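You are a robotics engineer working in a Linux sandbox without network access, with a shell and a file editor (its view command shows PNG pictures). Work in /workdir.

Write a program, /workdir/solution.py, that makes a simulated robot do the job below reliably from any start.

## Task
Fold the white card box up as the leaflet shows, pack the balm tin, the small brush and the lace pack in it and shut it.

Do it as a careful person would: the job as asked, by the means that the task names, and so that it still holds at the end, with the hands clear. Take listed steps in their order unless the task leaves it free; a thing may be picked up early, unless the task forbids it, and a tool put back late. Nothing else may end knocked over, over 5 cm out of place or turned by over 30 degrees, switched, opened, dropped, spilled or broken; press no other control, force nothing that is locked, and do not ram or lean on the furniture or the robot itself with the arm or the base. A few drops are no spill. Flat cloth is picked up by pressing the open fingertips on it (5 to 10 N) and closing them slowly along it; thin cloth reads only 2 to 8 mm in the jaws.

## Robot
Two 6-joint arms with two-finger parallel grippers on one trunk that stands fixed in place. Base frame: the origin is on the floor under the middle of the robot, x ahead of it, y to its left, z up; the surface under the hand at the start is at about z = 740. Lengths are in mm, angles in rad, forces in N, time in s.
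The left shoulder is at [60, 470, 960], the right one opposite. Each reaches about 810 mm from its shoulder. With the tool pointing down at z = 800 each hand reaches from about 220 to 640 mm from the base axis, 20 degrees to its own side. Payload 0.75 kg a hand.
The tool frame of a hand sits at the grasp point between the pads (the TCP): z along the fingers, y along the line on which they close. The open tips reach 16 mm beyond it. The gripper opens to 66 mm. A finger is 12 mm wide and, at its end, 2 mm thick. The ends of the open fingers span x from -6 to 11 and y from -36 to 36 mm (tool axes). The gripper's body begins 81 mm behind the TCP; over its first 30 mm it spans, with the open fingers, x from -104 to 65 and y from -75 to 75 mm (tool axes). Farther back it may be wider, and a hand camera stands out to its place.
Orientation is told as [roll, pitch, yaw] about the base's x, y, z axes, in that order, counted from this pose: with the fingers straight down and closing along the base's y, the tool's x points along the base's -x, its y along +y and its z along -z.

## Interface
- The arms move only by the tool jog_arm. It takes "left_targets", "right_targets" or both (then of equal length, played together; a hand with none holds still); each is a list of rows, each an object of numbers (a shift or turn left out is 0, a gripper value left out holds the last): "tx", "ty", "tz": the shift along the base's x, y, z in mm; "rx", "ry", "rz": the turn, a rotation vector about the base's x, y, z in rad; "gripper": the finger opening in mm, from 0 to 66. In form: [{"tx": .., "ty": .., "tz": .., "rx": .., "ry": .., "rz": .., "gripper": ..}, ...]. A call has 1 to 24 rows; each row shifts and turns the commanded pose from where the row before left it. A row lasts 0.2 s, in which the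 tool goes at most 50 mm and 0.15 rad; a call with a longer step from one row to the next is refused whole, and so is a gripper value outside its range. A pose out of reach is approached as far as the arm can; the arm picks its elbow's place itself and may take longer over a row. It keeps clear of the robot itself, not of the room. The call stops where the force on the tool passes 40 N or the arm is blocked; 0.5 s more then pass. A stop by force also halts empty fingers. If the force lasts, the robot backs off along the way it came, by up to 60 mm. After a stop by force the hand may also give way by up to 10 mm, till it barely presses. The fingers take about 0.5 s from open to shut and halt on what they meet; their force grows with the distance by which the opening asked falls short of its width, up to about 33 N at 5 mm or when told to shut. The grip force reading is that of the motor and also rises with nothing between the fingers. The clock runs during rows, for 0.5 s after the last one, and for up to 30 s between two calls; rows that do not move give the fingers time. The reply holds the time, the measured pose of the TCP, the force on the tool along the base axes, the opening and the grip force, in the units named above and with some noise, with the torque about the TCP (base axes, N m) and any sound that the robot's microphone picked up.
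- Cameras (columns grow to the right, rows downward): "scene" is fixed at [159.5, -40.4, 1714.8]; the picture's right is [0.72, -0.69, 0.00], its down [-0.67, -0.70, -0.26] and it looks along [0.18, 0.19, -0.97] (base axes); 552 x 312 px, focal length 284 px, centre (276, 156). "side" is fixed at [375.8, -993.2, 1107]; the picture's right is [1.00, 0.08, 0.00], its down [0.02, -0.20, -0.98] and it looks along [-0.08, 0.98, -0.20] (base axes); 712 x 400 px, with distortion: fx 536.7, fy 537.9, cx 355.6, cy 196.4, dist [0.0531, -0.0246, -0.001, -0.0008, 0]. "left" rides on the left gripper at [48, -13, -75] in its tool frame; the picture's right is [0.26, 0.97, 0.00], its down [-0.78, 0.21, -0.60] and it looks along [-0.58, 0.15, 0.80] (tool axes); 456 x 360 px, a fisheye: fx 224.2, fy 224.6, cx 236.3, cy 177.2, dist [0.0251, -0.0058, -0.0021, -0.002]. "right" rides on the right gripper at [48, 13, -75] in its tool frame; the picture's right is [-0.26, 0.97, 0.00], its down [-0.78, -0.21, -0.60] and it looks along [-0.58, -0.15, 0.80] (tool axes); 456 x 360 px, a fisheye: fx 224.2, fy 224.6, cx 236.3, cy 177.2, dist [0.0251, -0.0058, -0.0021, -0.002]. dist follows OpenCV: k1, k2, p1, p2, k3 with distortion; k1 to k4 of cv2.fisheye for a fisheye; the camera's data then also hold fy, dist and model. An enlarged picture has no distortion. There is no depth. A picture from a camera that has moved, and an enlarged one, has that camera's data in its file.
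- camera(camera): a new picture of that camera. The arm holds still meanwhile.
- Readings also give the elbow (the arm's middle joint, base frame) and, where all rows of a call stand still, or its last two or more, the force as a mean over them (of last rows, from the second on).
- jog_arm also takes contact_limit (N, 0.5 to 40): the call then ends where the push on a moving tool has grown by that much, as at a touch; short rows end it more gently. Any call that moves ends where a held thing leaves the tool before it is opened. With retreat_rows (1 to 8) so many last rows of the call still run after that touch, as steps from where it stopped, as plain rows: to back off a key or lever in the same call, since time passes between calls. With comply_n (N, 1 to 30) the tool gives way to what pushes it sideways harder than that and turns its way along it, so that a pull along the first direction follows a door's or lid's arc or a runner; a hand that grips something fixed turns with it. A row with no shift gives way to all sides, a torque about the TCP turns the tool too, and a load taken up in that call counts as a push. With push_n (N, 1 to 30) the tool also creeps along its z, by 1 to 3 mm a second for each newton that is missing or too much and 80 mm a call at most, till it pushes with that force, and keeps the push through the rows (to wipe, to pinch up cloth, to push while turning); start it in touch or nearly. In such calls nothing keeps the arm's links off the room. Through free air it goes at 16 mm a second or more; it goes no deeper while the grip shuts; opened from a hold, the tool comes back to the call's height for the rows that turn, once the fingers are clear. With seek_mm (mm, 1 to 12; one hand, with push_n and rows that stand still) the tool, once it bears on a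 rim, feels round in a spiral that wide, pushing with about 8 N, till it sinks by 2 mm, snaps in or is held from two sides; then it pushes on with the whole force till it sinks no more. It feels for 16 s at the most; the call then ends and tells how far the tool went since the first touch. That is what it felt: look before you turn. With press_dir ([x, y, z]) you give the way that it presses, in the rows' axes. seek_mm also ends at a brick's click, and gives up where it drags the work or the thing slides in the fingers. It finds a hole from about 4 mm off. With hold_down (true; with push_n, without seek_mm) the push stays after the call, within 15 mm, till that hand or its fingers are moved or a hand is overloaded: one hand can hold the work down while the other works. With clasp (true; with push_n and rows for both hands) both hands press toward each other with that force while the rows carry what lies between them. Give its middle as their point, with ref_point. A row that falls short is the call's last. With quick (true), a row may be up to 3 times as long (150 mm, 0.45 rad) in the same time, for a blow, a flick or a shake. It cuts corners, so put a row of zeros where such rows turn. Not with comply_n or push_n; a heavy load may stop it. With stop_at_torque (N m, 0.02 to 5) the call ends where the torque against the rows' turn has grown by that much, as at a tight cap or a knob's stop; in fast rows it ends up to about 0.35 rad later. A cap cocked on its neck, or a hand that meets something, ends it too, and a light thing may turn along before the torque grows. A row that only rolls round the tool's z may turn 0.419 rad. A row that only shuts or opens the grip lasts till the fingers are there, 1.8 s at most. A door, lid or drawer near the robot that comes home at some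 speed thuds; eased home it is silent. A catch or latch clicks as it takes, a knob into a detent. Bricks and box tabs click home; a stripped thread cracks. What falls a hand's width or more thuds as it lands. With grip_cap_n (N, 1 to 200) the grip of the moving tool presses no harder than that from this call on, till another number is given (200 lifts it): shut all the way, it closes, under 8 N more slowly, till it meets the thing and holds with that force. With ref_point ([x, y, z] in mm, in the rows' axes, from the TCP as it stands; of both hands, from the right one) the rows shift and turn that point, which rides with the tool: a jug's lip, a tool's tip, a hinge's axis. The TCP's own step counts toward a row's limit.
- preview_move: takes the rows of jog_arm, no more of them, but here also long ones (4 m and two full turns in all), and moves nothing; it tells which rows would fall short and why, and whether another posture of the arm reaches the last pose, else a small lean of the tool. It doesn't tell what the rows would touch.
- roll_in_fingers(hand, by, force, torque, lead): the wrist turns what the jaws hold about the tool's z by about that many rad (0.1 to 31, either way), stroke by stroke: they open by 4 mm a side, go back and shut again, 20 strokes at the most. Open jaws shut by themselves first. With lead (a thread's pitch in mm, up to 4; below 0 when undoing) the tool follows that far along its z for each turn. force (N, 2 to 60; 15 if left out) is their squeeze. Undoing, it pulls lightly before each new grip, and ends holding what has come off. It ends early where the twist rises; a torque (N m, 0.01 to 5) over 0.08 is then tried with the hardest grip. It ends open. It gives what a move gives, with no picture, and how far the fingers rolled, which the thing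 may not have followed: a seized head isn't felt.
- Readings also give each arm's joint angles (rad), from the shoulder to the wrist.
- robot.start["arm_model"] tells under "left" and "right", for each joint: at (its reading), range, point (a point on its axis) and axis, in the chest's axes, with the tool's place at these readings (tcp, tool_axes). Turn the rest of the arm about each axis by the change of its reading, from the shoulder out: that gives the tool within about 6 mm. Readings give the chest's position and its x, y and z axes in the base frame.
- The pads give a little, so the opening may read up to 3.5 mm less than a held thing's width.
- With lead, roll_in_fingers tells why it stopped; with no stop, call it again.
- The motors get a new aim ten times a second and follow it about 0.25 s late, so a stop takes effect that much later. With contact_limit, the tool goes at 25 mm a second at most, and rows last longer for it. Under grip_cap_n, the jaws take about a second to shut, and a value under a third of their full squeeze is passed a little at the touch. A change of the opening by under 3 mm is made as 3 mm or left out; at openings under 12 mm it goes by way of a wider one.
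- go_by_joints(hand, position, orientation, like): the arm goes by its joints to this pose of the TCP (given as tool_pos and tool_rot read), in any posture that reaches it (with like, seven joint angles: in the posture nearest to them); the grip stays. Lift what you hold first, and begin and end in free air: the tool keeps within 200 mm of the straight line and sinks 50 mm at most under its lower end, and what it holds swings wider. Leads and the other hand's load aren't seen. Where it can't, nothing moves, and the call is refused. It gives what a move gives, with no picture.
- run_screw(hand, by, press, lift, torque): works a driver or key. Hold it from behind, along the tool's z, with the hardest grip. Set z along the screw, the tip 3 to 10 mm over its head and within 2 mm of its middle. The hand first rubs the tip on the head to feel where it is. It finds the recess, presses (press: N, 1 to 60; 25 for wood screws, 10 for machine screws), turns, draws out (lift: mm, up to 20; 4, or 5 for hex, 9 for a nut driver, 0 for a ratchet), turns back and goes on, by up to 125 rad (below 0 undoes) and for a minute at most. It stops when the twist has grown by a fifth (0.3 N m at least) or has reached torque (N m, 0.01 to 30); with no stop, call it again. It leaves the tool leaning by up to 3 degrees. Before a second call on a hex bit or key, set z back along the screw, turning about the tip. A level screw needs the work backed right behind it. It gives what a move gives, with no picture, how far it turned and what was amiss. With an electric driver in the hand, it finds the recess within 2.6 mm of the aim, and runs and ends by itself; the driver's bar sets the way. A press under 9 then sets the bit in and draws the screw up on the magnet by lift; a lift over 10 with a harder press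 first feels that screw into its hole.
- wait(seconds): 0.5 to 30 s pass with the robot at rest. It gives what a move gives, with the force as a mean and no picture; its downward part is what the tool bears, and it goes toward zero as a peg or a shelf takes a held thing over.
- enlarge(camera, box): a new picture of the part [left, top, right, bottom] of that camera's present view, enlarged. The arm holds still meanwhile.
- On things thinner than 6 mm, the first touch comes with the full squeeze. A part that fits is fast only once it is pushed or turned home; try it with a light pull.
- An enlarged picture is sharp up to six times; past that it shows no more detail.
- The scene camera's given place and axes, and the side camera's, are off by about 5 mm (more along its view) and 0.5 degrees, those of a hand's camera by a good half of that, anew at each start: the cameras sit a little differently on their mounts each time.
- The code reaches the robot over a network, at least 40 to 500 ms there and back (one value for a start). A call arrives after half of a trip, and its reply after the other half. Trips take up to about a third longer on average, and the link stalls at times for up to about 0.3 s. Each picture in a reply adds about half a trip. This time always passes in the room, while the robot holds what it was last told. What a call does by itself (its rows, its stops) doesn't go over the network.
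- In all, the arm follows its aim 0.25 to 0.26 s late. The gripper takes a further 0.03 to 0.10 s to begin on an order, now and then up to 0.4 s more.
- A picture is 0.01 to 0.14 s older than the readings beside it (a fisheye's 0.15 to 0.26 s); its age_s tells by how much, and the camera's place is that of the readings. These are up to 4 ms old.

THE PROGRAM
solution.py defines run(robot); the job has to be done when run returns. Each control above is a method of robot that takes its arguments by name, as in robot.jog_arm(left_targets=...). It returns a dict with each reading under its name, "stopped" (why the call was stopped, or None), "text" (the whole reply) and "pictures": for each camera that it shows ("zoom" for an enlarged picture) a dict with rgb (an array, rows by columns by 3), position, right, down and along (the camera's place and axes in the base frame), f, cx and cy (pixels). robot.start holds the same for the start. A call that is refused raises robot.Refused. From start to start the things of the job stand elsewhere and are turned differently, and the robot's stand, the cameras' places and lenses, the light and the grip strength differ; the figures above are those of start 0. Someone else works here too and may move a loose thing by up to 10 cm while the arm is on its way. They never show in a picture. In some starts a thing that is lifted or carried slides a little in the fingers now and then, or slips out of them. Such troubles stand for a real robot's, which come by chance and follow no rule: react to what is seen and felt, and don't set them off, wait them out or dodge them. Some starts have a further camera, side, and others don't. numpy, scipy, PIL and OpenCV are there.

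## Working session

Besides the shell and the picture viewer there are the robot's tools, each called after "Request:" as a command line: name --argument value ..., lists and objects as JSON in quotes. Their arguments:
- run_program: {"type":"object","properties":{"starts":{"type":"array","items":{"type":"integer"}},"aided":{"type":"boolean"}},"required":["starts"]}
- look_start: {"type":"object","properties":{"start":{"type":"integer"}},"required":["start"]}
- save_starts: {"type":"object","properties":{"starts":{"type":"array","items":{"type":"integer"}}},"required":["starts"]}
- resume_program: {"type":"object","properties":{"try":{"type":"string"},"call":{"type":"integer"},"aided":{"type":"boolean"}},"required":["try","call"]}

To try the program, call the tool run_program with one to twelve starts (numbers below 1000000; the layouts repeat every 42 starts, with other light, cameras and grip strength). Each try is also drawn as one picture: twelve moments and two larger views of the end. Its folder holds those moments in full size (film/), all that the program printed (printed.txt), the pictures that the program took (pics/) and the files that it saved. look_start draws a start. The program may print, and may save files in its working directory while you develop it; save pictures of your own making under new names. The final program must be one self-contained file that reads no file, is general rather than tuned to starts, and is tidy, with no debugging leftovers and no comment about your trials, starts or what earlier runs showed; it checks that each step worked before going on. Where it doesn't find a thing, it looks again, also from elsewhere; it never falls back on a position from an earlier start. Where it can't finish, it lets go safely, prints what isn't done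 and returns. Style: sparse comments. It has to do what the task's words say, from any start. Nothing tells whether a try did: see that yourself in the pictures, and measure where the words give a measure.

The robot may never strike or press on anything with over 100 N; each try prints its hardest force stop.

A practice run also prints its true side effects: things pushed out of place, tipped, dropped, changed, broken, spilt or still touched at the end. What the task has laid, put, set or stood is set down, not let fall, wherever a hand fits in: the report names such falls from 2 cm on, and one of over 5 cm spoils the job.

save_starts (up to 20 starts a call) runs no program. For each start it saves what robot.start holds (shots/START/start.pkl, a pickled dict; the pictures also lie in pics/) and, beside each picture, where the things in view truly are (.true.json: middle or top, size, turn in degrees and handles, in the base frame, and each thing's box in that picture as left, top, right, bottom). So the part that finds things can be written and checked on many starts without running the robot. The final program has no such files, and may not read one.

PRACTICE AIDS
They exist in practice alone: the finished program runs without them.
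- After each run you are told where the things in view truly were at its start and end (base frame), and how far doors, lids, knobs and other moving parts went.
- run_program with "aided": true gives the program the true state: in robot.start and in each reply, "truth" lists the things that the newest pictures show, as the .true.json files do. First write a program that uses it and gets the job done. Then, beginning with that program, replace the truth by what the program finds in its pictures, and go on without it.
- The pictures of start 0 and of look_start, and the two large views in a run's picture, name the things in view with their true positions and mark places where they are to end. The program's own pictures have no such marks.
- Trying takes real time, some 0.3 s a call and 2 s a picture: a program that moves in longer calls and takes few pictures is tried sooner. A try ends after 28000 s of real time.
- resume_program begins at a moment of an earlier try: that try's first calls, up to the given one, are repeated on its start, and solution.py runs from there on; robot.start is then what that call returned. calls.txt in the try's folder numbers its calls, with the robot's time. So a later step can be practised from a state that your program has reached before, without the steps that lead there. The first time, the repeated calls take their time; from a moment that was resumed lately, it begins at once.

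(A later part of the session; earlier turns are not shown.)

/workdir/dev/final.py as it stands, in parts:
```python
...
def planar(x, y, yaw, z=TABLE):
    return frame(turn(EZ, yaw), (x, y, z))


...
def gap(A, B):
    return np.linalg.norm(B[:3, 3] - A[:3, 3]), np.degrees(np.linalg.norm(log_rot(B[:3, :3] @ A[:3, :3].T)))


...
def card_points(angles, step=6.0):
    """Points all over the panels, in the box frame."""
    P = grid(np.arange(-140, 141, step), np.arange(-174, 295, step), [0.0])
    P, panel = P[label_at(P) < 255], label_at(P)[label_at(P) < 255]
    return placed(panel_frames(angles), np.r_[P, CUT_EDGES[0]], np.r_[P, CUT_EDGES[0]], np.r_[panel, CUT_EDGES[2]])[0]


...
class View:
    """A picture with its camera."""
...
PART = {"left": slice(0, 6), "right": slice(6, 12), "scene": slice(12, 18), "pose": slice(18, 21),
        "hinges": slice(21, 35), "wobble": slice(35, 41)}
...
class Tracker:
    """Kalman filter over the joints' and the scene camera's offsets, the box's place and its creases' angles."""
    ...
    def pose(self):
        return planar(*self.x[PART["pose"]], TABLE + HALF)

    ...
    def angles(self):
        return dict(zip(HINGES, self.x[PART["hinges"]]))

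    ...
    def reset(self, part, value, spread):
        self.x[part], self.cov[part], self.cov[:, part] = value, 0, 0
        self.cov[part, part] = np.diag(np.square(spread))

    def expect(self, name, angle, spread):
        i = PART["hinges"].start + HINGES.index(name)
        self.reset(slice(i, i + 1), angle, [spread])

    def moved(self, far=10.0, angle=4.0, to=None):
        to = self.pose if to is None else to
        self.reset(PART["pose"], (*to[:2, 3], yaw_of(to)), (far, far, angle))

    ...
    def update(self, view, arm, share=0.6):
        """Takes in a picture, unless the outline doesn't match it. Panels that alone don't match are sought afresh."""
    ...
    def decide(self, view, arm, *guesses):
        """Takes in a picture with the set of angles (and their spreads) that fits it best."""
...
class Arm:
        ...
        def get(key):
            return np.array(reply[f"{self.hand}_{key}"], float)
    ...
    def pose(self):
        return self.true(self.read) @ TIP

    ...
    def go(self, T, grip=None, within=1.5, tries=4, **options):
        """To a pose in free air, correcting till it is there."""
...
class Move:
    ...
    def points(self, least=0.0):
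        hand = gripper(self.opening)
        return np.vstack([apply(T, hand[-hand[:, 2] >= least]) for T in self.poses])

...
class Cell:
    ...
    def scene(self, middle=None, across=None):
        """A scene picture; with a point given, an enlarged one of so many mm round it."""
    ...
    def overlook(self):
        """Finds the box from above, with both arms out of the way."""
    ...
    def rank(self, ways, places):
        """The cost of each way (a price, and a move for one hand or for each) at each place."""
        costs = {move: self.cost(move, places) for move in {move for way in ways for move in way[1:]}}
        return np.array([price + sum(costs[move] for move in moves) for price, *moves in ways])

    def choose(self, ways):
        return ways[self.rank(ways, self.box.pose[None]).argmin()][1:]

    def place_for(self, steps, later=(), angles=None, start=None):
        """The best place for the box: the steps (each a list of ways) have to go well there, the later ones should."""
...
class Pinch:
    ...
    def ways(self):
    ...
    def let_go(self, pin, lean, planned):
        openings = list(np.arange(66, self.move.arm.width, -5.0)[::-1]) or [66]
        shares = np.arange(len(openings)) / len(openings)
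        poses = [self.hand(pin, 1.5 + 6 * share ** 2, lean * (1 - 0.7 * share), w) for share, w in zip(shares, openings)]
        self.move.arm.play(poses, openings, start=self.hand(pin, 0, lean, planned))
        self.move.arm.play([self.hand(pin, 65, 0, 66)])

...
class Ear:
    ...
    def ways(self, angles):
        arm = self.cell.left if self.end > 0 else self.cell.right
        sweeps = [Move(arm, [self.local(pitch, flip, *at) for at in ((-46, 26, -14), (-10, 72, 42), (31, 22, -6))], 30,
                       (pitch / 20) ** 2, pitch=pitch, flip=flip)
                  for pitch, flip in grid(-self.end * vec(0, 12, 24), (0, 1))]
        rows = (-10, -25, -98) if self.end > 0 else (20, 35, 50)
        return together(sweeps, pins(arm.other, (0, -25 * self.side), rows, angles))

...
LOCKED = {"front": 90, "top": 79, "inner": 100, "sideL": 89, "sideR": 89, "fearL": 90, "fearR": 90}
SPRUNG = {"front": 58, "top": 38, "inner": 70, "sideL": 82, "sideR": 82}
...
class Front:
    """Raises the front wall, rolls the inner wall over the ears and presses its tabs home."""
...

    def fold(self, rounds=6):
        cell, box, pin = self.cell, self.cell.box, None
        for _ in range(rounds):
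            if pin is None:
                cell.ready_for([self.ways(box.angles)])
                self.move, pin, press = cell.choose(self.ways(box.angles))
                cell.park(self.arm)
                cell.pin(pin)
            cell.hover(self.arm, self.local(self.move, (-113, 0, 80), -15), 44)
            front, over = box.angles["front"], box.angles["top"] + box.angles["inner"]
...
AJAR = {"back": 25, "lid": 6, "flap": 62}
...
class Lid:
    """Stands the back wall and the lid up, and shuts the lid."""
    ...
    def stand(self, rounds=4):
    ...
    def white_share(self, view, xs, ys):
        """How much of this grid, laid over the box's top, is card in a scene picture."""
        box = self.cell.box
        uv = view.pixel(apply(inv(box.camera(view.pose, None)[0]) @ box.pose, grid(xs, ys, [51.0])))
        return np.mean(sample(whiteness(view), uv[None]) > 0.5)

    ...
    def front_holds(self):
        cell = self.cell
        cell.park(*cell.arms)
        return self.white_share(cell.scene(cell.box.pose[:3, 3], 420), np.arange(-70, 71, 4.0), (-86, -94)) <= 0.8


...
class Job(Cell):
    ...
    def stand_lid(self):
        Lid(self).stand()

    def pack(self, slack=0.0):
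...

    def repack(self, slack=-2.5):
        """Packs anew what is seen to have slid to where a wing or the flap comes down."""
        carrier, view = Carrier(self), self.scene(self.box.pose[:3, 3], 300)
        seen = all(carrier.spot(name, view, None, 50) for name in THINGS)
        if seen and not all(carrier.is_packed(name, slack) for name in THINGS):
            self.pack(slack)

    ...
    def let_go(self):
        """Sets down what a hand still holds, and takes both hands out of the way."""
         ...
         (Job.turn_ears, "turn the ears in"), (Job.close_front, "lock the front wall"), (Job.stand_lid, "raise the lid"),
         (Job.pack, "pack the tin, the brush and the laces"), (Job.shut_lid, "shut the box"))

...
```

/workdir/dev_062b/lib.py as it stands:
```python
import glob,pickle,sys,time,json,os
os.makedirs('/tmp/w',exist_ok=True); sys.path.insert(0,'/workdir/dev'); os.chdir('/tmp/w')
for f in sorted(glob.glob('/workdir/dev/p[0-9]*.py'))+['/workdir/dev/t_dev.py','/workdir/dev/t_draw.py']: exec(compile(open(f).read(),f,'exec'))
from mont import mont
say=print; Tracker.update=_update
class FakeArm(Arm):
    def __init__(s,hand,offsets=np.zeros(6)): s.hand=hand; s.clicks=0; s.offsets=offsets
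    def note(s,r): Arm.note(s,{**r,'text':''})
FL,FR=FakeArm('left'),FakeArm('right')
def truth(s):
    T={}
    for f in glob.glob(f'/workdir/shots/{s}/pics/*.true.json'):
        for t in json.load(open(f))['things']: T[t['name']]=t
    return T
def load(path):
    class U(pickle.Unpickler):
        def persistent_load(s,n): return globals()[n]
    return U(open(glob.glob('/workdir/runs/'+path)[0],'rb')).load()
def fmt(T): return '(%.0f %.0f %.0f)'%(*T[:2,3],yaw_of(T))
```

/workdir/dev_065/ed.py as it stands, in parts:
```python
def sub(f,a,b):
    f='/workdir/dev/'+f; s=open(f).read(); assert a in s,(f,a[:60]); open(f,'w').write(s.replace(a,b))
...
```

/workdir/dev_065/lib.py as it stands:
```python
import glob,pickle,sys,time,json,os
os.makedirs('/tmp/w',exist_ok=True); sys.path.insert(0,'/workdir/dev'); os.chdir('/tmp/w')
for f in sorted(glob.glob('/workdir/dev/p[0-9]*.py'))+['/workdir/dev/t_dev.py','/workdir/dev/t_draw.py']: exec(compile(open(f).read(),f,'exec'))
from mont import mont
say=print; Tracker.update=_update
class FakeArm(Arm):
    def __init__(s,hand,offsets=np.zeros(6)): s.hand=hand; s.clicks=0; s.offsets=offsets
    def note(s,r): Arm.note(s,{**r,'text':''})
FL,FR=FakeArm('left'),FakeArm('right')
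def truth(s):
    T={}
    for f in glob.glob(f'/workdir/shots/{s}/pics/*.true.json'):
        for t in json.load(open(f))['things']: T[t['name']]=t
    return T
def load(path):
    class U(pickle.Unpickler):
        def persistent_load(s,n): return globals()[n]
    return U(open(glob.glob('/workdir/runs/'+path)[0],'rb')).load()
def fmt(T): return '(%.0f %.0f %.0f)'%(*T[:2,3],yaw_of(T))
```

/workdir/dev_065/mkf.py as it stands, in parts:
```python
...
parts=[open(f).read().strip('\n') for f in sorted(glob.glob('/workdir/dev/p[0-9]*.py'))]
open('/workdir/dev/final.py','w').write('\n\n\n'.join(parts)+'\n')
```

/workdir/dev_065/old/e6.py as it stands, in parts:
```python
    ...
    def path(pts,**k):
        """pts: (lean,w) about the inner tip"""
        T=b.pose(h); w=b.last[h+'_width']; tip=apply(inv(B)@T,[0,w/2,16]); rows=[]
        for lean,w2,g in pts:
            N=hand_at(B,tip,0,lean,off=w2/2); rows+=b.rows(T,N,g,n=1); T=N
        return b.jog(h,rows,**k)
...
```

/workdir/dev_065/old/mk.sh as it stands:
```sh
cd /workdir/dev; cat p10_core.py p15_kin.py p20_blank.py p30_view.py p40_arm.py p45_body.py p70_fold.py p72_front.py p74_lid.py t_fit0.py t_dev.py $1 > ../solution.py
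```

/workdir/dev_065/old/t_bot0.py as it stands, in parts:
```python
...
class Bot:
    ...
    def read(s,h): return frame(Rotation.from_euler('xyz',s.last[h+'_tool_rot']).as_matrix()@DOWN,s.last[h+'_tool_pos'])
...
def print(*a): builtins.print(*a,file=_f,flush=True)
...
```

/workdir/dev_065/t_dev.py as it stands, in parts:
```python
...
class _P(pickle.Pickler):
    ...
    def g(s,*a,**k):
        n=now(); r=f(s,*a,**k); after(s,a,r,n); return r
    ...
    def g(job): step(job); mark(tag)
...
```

```bash
cd /workdir/runs; python3 - <<'E'
import cv2, numpy as np, glob, os
ims=[]
def add(f):
    im=cv2.imread(f); h,w=im.shape[:2]
    if 'zoom' in f: im=im[:, (w-int(h*1.27))//2:(w+int(h*1.27))//2]
    im=cv2.resize(im,(300,236)); cv2.putText(im,f[9:12]+' '+os.path.basename(f),(5,18),0,0.5,(0,255,255),2); ims.append(im)
for n in ('1377_left','1426_zoom','1431_right','1453_left','1477_zoom','1538_zoom'): add(f'068_start137/pics/{n}.png')
fs = sorted(glob.glob(f'068_start133/pics/*.png'), key=lambda f:int(os.path.basename(f).split('_')[0]))
N=[int(os.path.basename(f).split('_')[0]) for f in fs]
print([os.path.basename(f)[:-4] for f,n in zip(fs,N) if 1440<n<1850])
sel=[f for i,(f,n) in enumerate(zip(fs,N)) if 1500<n<1850 and n-N[i-1]>12][-12:]
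for f in sel: add(f)
while len(ims)%6: ims.append(np.zeros_like(ims[0]))
cv2.imwrite(f'/tmp/b.png',np.vstack([np.hstack(ims[i:i+6]) for i in range(0,len(ims),6)]))
E
```

```text
['1443_zoom', '1444_zoom', '1445_zoom', '1446_zoom', '1447_zoom', '1451_left', '1469_right', '1482_right', '1514_left', '1552_zoom', '1556_right', '1576_left', '1601_zoom', '1602_zoom', '1603_zoom', '1604_zoom', '1610_right', '1655_zoom', '1656_zoom', '1657_zoom', '1658_zoom', '1663_right', '1701_zoom', '1702_zoom', '1703_zoom', '1704_zoom', '1709_right', '1750_zoom', '1751_zoom', '1752_zoom', '1753_zoom', '1757_right', '1799_zoom', '1800_zoom', '1804_right', '1841_zoom', '1842_zoom', '1843_zoom', '1844_zoom', '1845_zoom']
```

View /tmp/b.png

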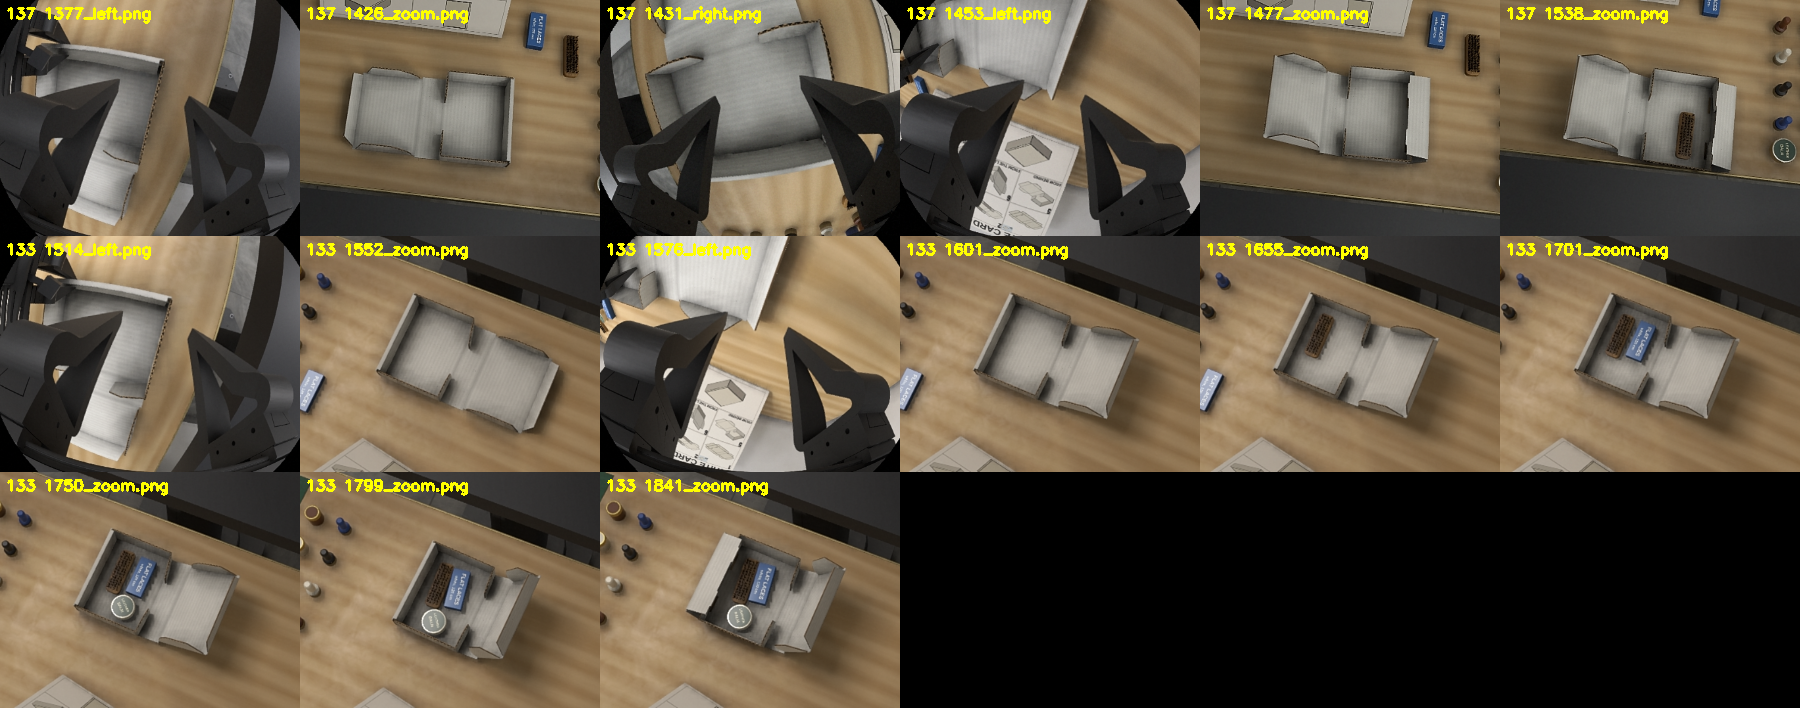

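```bash
cd /workdir/dev; cp ../solution.py ../solution_068.py; grep -n "^LOCKED\|^SPRUNG " final.py; sed -n '/^class Front/,/def lift_wall/p' final.py; grep -h " lock " /workdir/runs/06[0-7]*/out.txt | awk '{print $3,$4}' | sort | uniq -c; sed -n '1335,1378p' /workdir/runs/068_start137/calls.txt | awk '{printf "%s %s %s;",$1,$2,substr($4,1,1)}'
```

```text
1733:LOCKED = {"front": 90, "top": 79, "inner": 100, "sideL": 89, "sideR": 89, "fearL": 90, "fearR": 90}
1734:SPRUNG = {"front": 58, "top": 38, "inner": 70, "sideL": 82, "sideR": 82}
class Front:
    """Raises the front wall, rolls the inner wall over the ears and presses its tabs home."""
    CREASE = planar(56, -71.5, 90, 0)

    def __init__(self, cell):
        self.cell, self.arm, self.helper = cell, cell.right, cell.left

    def local(self, move, at, lean, opening=0.0):
        return stance(self.CREASE, at, lean, -move.pitch * lean, False, opening / 2)

    def hand(self, *step):
        return self.cell.box.pose @ self.local(self.move, *step)

    def ways(self, angles):
        """The rolling hand's move, with the other hand's hold on the floor and its press on the wall's top."""
        holds, ways = pins(self.helper, (-15, -25, -35), (0, 12, 25), angles), []
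        presses = [Move(self.helper, [stance(BOX, at, -lean, pitch, True) for at in ((-79, -66, 52), (-88, -54, 14))], 0,
                        (10 - lean) / 10 + (pitch + 15) ** 2 / 150) for lean, pitch in grid((10, 3), (-20, -30))]
        for pitch in (0, 0.3):
            roll = Move(self.arm, [], 30, 2 * pitch, pitch=pitch)
            roll.poses = np.array([self.local(roll, *step) for step in (
                ((-66, 0, 22), -24), ((0, 0, 78), -8), ((-74, 0, 62), -33, 54), ((-5, 0, 70), -45, 54),
                ((33, 0, 40), -20, 36), ((8.5, 0, 18), 0, 10))])
            pairs = sorted(together([Move(self.arm, roll.poses[:-1], 30)], holds), key=lambda pair: pair[0] + pair[2].price)
            ways += [(first + second, roll, hold, press) for first, _, hold in pairs[:8]
                     for second, _, press in together([Move(self.arm, roll.poses[-1:], 10)], presses)]
        return ways

    def follow(self, steps):
        """Steps of (place of the inner tip, lean, opening)."""
        self.arm.play([self.hand(*step) for step in steps], [step[2] for step in steps], step=16, grip_cap_n=30)

    def lift_wall(self, front, over):
      2 lock False
     24 lock True
1335 2052.7 j;1336 2053.8 j;1337 2055.0 j;1338 2056.1 j;1339 2057.3 j;1340 2058.5 j;1341 2059.6 j;1342 2060.8 j;1343 2062.0 j;1344 2063.1 j;1345 2064.2 j;1346 2065.5 j;1347 2066.6 j;1348 2067.7 j;1349 2068.9 j;1350 2070.0 j;1351 2071.2 j;1352 2072.3 j;1353 2073.7 j;1354 2075.0 j;1355 2076.4 j;1356 2081.2 j;1357 2082.3 j;1358 2086.9 j;1359 2088.1 j;1360 2088.6 e;1361 2097.5 j;1362 2098.7 j;1363 2100.1 w;1364 2100.6 c;1365 2102.5 j;1366 2103.6 j;1367 2104.8 j;1368 2105.9 j;1369 2107.1 j;1370 2108.2 j;1371 2109.3 j;1372 2110.5 j;1373 2111.6 j;1374 2112.8 j;1375 2114.0 j;1376 2115.2 j;1377 2116.3 j;1378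 2117.5 j;
```

```bash
cd /workdir/dev; grep -A3 " lock False" /workdir/runs/06[0-7]*/out.txt | cut -c14-190; mkdir -p ../dev_068; cp p*.py final.py ../dev_068/; python3 - <<'E'
exec(open('/workdir/dev/ed.py').read())
sub('p72_front.py','''    def fold(self, rounds=6):
''','''    def has_sprung(self):
        """Whether an open front wall fits a scene picture better than a locked one."""
        box = self.cell.box
        box.moved(12, 4)
        guesses = [{name: (angle, spread) for name, angle in angles.items()} for angles, spread in ((LOCKED, 2), (SPRUNG, 12))]
        return box.decide(self.cell.scene(box.pose[:3, 3], 500), None, *guesses) and box.angles["front"] < 70

    def fold(self, rounds=6):
''')
sub('p90_job.py','''        Lid(self).stand()
''','''        lid, front = Lid(self), Front(self)
        lid.stand()
        if not lid.front_holds() and front.has_sprung():
            front.fold()
''')
sub('p90_job.py','''    def repack(self''','''    def fill(self):
        """Packs the things; if that gets stuck, lets go and has one more go."""
        try:
            self.pack()
        except Stuck:
            self.let_go()
            self.overlook()
            self.pack()

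    def repack(self''')
sub('p90_job.py','(Job.pack, "pack','(Job.fill, "pack')
E
python3 mkf.py; python3 chk.py final.py; awk 'length>130' final.py; diff ../solution_068.py final.py
cat > d69.py <<'E'
exec(open('/workdir/dev/lib.py').read())
class Rob:
    def __init__(s,pic,start): s.pic,s.start=pic,start
    def enlarge(s,**k): return {'pictures':{'zoom':s.pic}}
for d in sorted(glob.glob('/workdir/runs/06[257]_start*')):
    if not os.path.exists(d+'/mark_stood.pkl'): continue
    m=load(d[14:]+'/mark_stood.pkl'); j=m['job']; L=pickle.load(open(d+'/log.pkl','rb'))
    pic=[r['pictures']['zoom'] for n,r in L[:m['call']+1] if 'zoom' in r['pictures']][-1]
    j.robot=Rob(pic,m['start']); j.park=lambda *a:None; p=j.box.pose
    share=Lid(j).white_share(View(pic),np.arange(-70,71,4.0),(-86,-94))
    print(d[-11:],'share %.2f'%share,'holds',Lid(j).front_holds(),'sprung',Front(j).has_sprung(),'front %.0f'%j.box.angles['front'],'moved %.1f'%gap(p,j.box.pose)[0],flush=True)
E
timeout 280 python3 d69.py
```

```text
unused top ['run']
unused methods []
unused attrs set()
[]
blank runs []
1840a1841,1847
>     def has_sprung(self):
>         """Whether an open front wall fits a scene picture better than a locked one."""
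>         box = self.cell.box
>         box.moved(12, 4)
>         guesses = [{name: (angle, spread) for name, angle in angles.items()} for angles, spread in ((LOCKED, 2), (SPRUNG, 12))]
>         return box.decide(self.cell.scene(box.pose[:3, 3], 500), None, *guesses) and box.angles["front"] < 70
> 
2221c2228,2231
<         Lid(self).stand()
---
>         lid, front = Lid(self), Front(self)
>         lid.stand()
>         if not lid.front_holds() and front.has_sprung():
>             front.fold()
2247a2258,2266
>     def fill(self):
>         """Packs the things; if that gets stuck, lets go and has one more go."""
>         try:
>             self.pack()
>         except Stuck:
>             self.let_go()
>             self.overlook()
>             self.pack()
> 
2284c2303
<          (Job.pack, "pack the tin, the brush and the laces"), (Job.shut_lid, "shut the box"))
---
>          (Job.fill, "pack the tin, the brush and the laces"), (Job.shut_lid, "shut the box"))
062_start42 share 0.00 holds True sprung False front 88 moved 0.9
062_start52 share 0.00 holds True sprung False front 88 moved 0.4
062_start54 share 0.00 holds True sprung False front 90 moved 1.2
062_start56 share 0.00 holds True sprung False front 87 moved 0.8
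062_start59 share 0.00 holds True sprung False front 89 moved 1.0
062_start66 share 0.00 holds True sprung False front 89 moved 0.9
062_start68 share 0.00 holds True sprung False front 88 moved 1.2
062_start75 share 0.25 holds True sprung False front 89 moved 0.7
062_start76 share 0.00 holds True sprung False front 88 moved 1.0
062_start79 share 0.10 holds True sprung False front 89 moved 1.0
062_start80 share 0.00 holds True sprung False front 89 moved 1.6
065_start43 share 0.00 holds True sprung False front 89 moved 1.1
065_start44 share 0.00 holds True sprung False front 89 moved 0.9
065_start45 share 0.00 holds True sprung False front 94 moved 2.4
065_start47 share 0.00 holds True sprung False front 89 moved 3.0
065_start48 share 0.07 holds True sprung False front 81 moved 2.0
065_start53 share 0.00 holds True sprung False front 89 moved 0.7
065_start58 share 0.00 holds True sprung False front 89 moved 1.2
065_start62 share 0.00 holds True sprung False front 89 moved 1.4
065_start64 share 0.00 holds True sprung False front 89 moved 0.5
065_start77 share 0.00 holds True sprung False front 89 moved 0.8
065_start78 share 0.00 holds True sprung False front 89 moved 0.5
065_start81 share 0.00 holds True sprung False front 88 moved 1.4
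67_start133 share 0.00 holds True sprung False front 89 moved 1.1
```

```bash
cd /workdir/dev; cat > d70.py <<'E'
import pickle, runpy, time, sys, copy
import numpy as np
G=runpy.run_path('/workdir/dev/final.py')
class U(pickle.Unpickler):
    def find_class(s,m,n): return super().find_class(m,n)
L=pickle.load(open('/workdir/runs/067_start133/log.pkl','rb'))
class Done(BaseException): pass
def same(a,b):
    if isinstance(a,dict): return a.keys()==b.keys() and all(same(a[k],b[k]) for k in a)
    if isinstance(a,list): return len(a)==len(b) and all(map(same,a,b))
    return a==b if isinstance(a,str) else abs(a-b)<=0.05
clicks={int(l.split()[0][1:]):l.count('click') for l in open('/workdir/runs/067_start133/out.txt') if ' TEXT ' in l}
def reply(i): return {**{k:v for k,v in L[i][1].items() if k!='truth'},'text':'heard '+'click '*clicks.get(i,0)}
class R:
    Refused=KeyError
    def __init__(s): s.i=0; s.start=reply(0); s.extra=0; s.off=0
    def __getattr__(s,name):
        def f(**k):
            n,r=L[s.i+1]
            if n!=name or not same(k,r['kw']):
                if name=='enlarge' and L[s.i][0]=='enlarge' and s.i>1500 and not s.extra:
                    s.extra+=1; print('extra picture after',s.i,flush=True); return reply(s.i)
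                s.off+=1
                if s.off<4: print('differs at',s.i+1,name,n,flush=True)
                if n!=name: raise Done
            s.i+=1
            if s.i%300==0: print(s.i,'off',s.off,'%.0fs'%time.process_time(),flush=True)
            if s.i==1769: raise Done
            return reply(s.i)
        return f
r=R()
try: G['run'](r)
except Done: print('reached',r.i,'differing',r.off,'extra',r.extra)
E
(timeout 560 python3 d70.py > /tmp/d70.txt 2>&1 &) 
cat > d71.py <<'E'
exec(open('/workdir/dev/lib.py').read())
def pic(n):
    p=json.load(open(f'/workdir/runs/068_start137/pics/{n}.json')); p['rgb']=cv2.imread(f'/workdir/runs/068_start137/pics/{n}.png')[...,::-1].copy(); return p
class Rob:
    def __init__(s,pic,start): s.pic,s.start=pic,start
    def enlarge(s,**k): return {'pictures':{'zoom':s.pic}}
m=load('067_start133/mark_front.pkl'); j=m['job']; b=j.box; j.park=lambda *a:None
b.reset(PART['scene'],0,np.r_[5,5,8,[0.009]*3]); v=View(pic('1426_zoom'))
ray=v.pose[:3,:3]@np.r_[(np.array([v.w,v.h])/2-v.centre)/v.focal,1]; c=v.pose[:3,3]+ray*(741-v.pose[2,3])/ray[2]
b.moved(30,12,planar(c[0],c[1]-55,-5)); print(b.update(v,None),fmt(b.pose),'front %.0f'%b.angles['front'])
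j.robot=Rob(pic('1477_zoom'),m['start']); b.moved(8,3)
for n,s in (("back",4),("lid",8),("flap",9)): b.expect(n,AJAR[n],s)
j.overlook(); print('after stand',fmt(b.pose),{k:round(a) for k,a in b.angles.items()})
print('holds',Lid(j).front_holds(),'sprung',Front(j).has_sprung(),fmt(b.pose),{k:round(a) for k,a in b.angles.items()})
f=Front(j); w=f.ways(b.angles); print('ways',len(w),'cost here %.1f'%j.rank(w,b.pose[None]).min()); g=j.place_for([w]); print(fmt(g),'%.1f'%j.rank(w,g[None]).min())
for way in [j.choose(w)]:
    card=cKDTree(card_points(b.angles)[card_points(b.angles)[:,1]>75])
    print('clear of the lid',[round(card.query(mv.points())[0].min()) for mv in way])
E
timeout 200 python3 d71.py; sleep 150; cat /tmp/d70.txt
```

```text
True (371 -8 -0) front 89
after stand (375 -30 -0) {'front': 84, 'top': 79, 'inner': 100, 'back': 21, 'lid': 2, 'flap': 47, 'sideR': 82, 'fearR': 78, 'bearR': 89, 'wingR': 88, 'sideL': 83, 'fearL': 78, 'bearL': 87, 'wingL': 97}
holds True sprung True (377 -16 -1) {'front': 54, 'top': 79, 'inner': 100, 'back': 21, 'lid': 5, 'flap': 42, 'sideR': 82, 'fearR': 90, 'bearR': 85, 'wingR': 88, 'sideL': 82, 'fearL': 90, 'bearL': 86, 'wingL': 97}
ways 64 cost here 5.4
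(377 -16 -1) 5.4
clear of the lid [123, 23, 47]
300 off 0 17s
600 off 0 22s
900 off 0 27s
1200 off 0 33s
1500 off 0 59s
extra picture after 1587
reached 1769 differing 0 extra 1
```

```bash
cd /workdir/dev; python3 - <<'E'
exec(open('/workdir/dev/ed.py').read())
s=open('p72_front.py').read(); a=s.index('    def has_sprung'); b=s.index('    def fold(self, rounds=6)')
s=s[:a]+'''    def has_sprung(self):
        """Whether a scene picture shows the front wall leaning open; only then is the picture taken in."""
        box = self.cell.box
        state, cov = box.x.copy(), box.cov.copy()
        box.moved(25, 5)
        guesses = [{name: (angle, spread) for name, angle in angles.items()} for angles, spread in ((LOCKED, 1), (SPRUNG, 12))]
        fits = box.decide(self.cell.scene(box.pose[:3, 3], 500), None, *guesses)
        if fits and box.angles["front"] < 65 and not Lid(self.cell).front_holds():
            return True
        box.x[:], box.cov = state, cov
        return False

'''+s[b:]
open('p72_front.py','w').write(s)
sub('p90_job.py','''        lid, front = Lid(self), Front(self)
        lid.stand()
        if not lid.front_holds() and front.has_sprung():
            front.fold()
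''','''        Lid(self).stand()
        if Front(self).has_sprung():
            Front(self).fold()
''')
s=open('d69.py').read()
s=s.replace("    print(d[-11:],'share","    hook_=Tracker.decide; seen=[]\n    def dec(s_,*a):\n        r=hook_(s_,*a); seen.append(round(s_.angles['front'])); return r\n    Tracker.decide=dec\n    print(d[-11:],'share").replace(",flush=True)",",seen,flush=True); Tracker.decide=hook_")
open('d69.py','w').write(s)
E
python3 mkf.py; python3 chk.py final.py; awk 'length>130' final.py; (timeout 200 python3 d69.py > /tmp/d69.txt 2>&1 &); timeout 100 python3 d71.py; timeout 200 python3 d70.py; cut -c1-100 /tmp/d69.txt
```

```text
unused top ['run']
unused methods []
unused attrs set()
[]
blank runs []
True (371 -8 -0) front 89
after stand (375 -30 -0) {'front': 84, 'top': 79, 'inner': 100, 'back': 21, 'lid': 2, 'flap': 47, 'sideR': 82, 'fearR': 78, 'bearR': 89, 'wingR': 88, 'sideL': 83, 'fearL': 78, 'bearL': 87, 'wingL': 97}
holds True sprung True (377 -10 -1) {'front': 54, 'top': 38, 'inner': 71, 'back': 22, 'lid': 5, 'flap': 41, 'sideR': 82, 'fearR': 77, 'bearR': 86, 'wingR': 88, 'sideL': 82, 'fearL': 77, 'bearL': 88, 'wingL': 97}
ways 64 cost here 5.4
(377 -10 -1) 5.4
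clear of the lid [122, 23, 46]
300 off 0 23s
600 off 0 30s
900 off 0 36s
1200 off 0 46s
1500 off 0 75s
extra picture after 1587
reached 1769 differing 0 extra 1
062_start42 share 0.00 holds True sprung False front 90 moved 0.0 [88]
062_start52 share 0.00 holds True sprung False front 89 moved 0.0 [88]
062_start54 share 0.00 holds True sprung False front 89 moved 0.0 [90]
062_start56 share 0.00 holds True sprung False front 89 moved 0.0 [87]
062_start59 share 0.00 holds True sprung False front 89 moved 0.0 [89]
062_start66 share 0.00 holds True sprung False front 89 moved 0.0 [89]
062_start68 share 0.00 holds True sprung False front 89 moved 0.0 [88]
062_start75 share 0.25 holds True sprung False front 89 moved 0.0 [88]
062_start76 share 0.00 holds True sprung False front 89 moved 0.0 [88]
062_start79 share 0.10 holds True sprung False front 89 moved 0.0 [89]
062_start80 share 0.00 holds True sprung False front 89 moved 0.0 [89]
065_start43 share 0.00 holds True sprung False front 89 moved 0.0 [94]
065_start44 share 0.00 holds True sprung False front 89 moved 0.0 [88]
065_start45 share 0.00 holds True sprung False front 94 moved 0.0 [91]
065_start47 share 0.00 holds True sprung False front 89 moved 0.0 [90]
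065_start48 share 0.07 holds True sprung False front 89 moved 0.0 [81]
065_start53 share 0.00 holds True sprung False front 89 moved 0.0 [89]
065_start58 share 0.00 holds True sprung False front 89 moved 0.0 [89]
065_start62 share 0.00 holds True sprung False front 89 moved 0.0 [88]
065_start64 share 0.00 holds True sprung False front 89 moved 0.0 [88]
065_start77 share 0.00 holds True sprung False front 89 moved 0.0 [89]
065_start78 share 0.00 holds True sprung False front 89 moved 0.0 [90]
065_start81 share 0.00 holds True sprung False front 89 moved 0.0 [88]
67_start133 share 0.00 holds True sprung False front 89 moved 0.0 [90]
```

```bash
cd /workdir; ls -la solution.py solution_068.py dev/final.py; cmp solution.py solution_068.py && echo "solution.py == 068"; diff solution_068.py dev/final.py
```

```text
-rw-r--r-- 1 agent agent 114129 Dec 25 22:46 dev/final.py
-rw-r--r-- 1 agent agent 113208 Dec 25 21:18 solution.py
-rw-r--r-- 1 agent agent 113208 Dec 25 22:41 solution_068.py
solution.py == 068
1840a1841,1852
>     def has_sprung(self):
>         """Whether a scene picture shows the front wall leaning open; only then is the picture taken in."""
>         box = self.cell.box
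>         state, cov = box.x.copy(), box.cov.copy()
>         box.moved(25, 5)
>         guesses = [{name: (angle, spread) for name, angle in angles.items()} for angles, spread in ((LOCKED, 1), (SPRUNG, 12))]
>         fits = box.decide(self.cell.scene(box.pose[:3, 3], 500), None, *guesses)
>         if fits and box.angles["front"] < 65 and not Lid(self.cell).front_holds():
>             return True
>         box.x[:], box.cov = state, cov
>         return False
> 
2221a2234,2235
>         if Front(self).has_sprung():
>             Front(self).fold()
2247a2262,2270
>     def fill(self):
>         """Packs the things; if that gets stuck, lets go and has one more go."""
>         try:
>             self.pack()
>         except Stuck:
>             self.let_go()
>             self.overlook()
>             self.pack()
> 
2284c2307
<          (Job.pack, "pack the tin, the brush and the laces"), (Job.shut_lid, "shut the box"))
---
>          (Job.fill, "pack the tin, the brush and the laces"), (Job.shut_lid, "shut the box"))
```

```bash
cd /workdir; cp dev/final.py solution.py && python3 -m py_compile solution.py && echo compiled
mkdir -p /tmp/iso && cp solution.py /tmp/iso/ && (cd /tmp/iso && python3 -c "import solution; print('run' in dir(solution))")
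echo '--- imports'; grep -nE '^(import|from) ' solution.py
echo '--- file access / aids / leftovers'; grep -nE 'open\(|pickle|np\.load|np\.save|imread|imwrite|\.save\(|truth|TODO|debug|trial|start [0-9]' solution.py
echo '--- tail'; sed -n '2215,2335p' solution.py
```

```text
compiled
True
--- imports
5:from itertools import cycle, product
7:import numpy as np
8:import cv2
9:from scipy.optimize import least_squares
10:from scipy.spatial import cKDTree
11:from scipy.spatial.transform import Rotation
--- file access / aids / leftovers
--- tail
                return
        raise Stuck(f"the panel {low[0]} doesn't stay up")

    def turn_ears(self):
        self.make_room(1)
        for wanted in (86, 75):
            for k, name in enumerate(EARS):
                if self.box.angles[name] < wanted:
                    Ear(self, name).fold(86, self.ear_steps()[k + 1:] + self.front_steps())
            self.overlook()
        if min(self.box.angles[name] for name in EARS) < 55:
            raise Stuck("an ear doesn't stay in")

    def close_front(self):
        self.make_room(5)
        Front(self).fold()

    def stand_lid(self):
        Lid(self).stand()
        if Front(self).has_sprung():
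            Front(self).fold()

    def pack(self, slack=0.0):
        carrier, fetched, stowed = Carrier(self), [], []
        for _ in range(16):
            for name in BERTHS:
                carrier.search(name)
            loose = [name for name in BERTHS if not carrier.is_packed(name, 6 if stowed.count(name) > 1 else slack)]
            self.note_things()
            if not loose:
                return
            name = loose[0]
            steps = {other: carrier.stowing(other) for other in loose}
            easy = [other for other, ways in steps.items() if min(move.price for _, move in ways) < 9]
            if name in easy:
                self.ready_for([steps[other] for other in easy], [Lid(self).shutting()] * 3, 7 * len(easy))
            if self.rank(steps[name], self.box.pose[None]).min() > 13 and fetched.count(name) < 2:
                fetched.append(name)
                held = carrier.carry(name, lambda: carrier.aside(name, toward=self.box.pose[:2, 3]))
            else:
                stowed.append(name)
                held = carrier.carry(name, lambda: carrier.into_box(name))
            if not held and not carrier.search(name):
                raise Stuck(f"the {name} has slipped and can't be found")
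            self.overlook()
        raise Stuck(f"the {loose[0]} doesn't lie in the box")

    def fill(self):
        """Packs the things; if that gets stuck, lets go and has one more go."""
        try:
            self.pack()
        except Stuck:
            self.let_go()
            self.overlook()
            self.pack()

    def repack(self, slack=-2.5):
        """Packs anew what is seen to have slid to where a wing or the flap comes down."""
        carrier, view = Carrier(self), self.scene(self.box.pose[:3, 3], 300)
        seen = all(carrier.spot(name, view, None, 50) for name in THINGS)
        if seen and not all(carrier.is_packed(name, slack) for name in THINGS):
            self.pack(slack)

    def shut_lid(self):
        lid, down = Lid(self), 0
        for _ in range(5):
            contents = self.contents()
            down = lid.close(down)
            self.take_along(contents)
            if down > 83:
                if not lid.front_holds():
                    raise Stuck("the front wall has come open")
                return
            if down < 10:
                self.repack()
        raise Stuck("the lid doesn't stay shut")

    def let_go(self):
        """Sets down what a hand still holds, and takes both hands out of the way."""
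        for arm in self.arms:
            try:
                if arm.squeeze > 8 and arm.width > 12:
                    arm.press(8, 200)
                arm.grip(min(66, arm.width + 14))
                arm.play([arm.pose @ frame(p=-50 * EZ)])
                self.park(arm)
            except (Stuck, self.robot.Refused) as trouble:
                print(f"The {arm.hand} hand isn't clear: {trouble}")


STEPS = ((Job.look_round, "find the blank and the things"), (Job.bend_panels, "fold up the side walls"),
         (Job.turn_ears, "turn the ears in"), (Job.close_front, "lock the front wall"), (Job.stand_lid, "raise the lid"),
         (Job.fill, "pack the tin, the brush and the laces"), (Job.shut_lid, "shut the box"))


def work(job, steps):
    for k, (step, _) in enumerate(steps):
        try:
            step(job)
        except Exception as trouble:
            job.let_go()
            print(f"Stopped: {trouble}. Not done: {'; '.join(what for _, what in steps[k:])}.")
            return
    print("The box is folded, packed and shut.")


def run(robot):
    work(Job(robot), STEPS)
```

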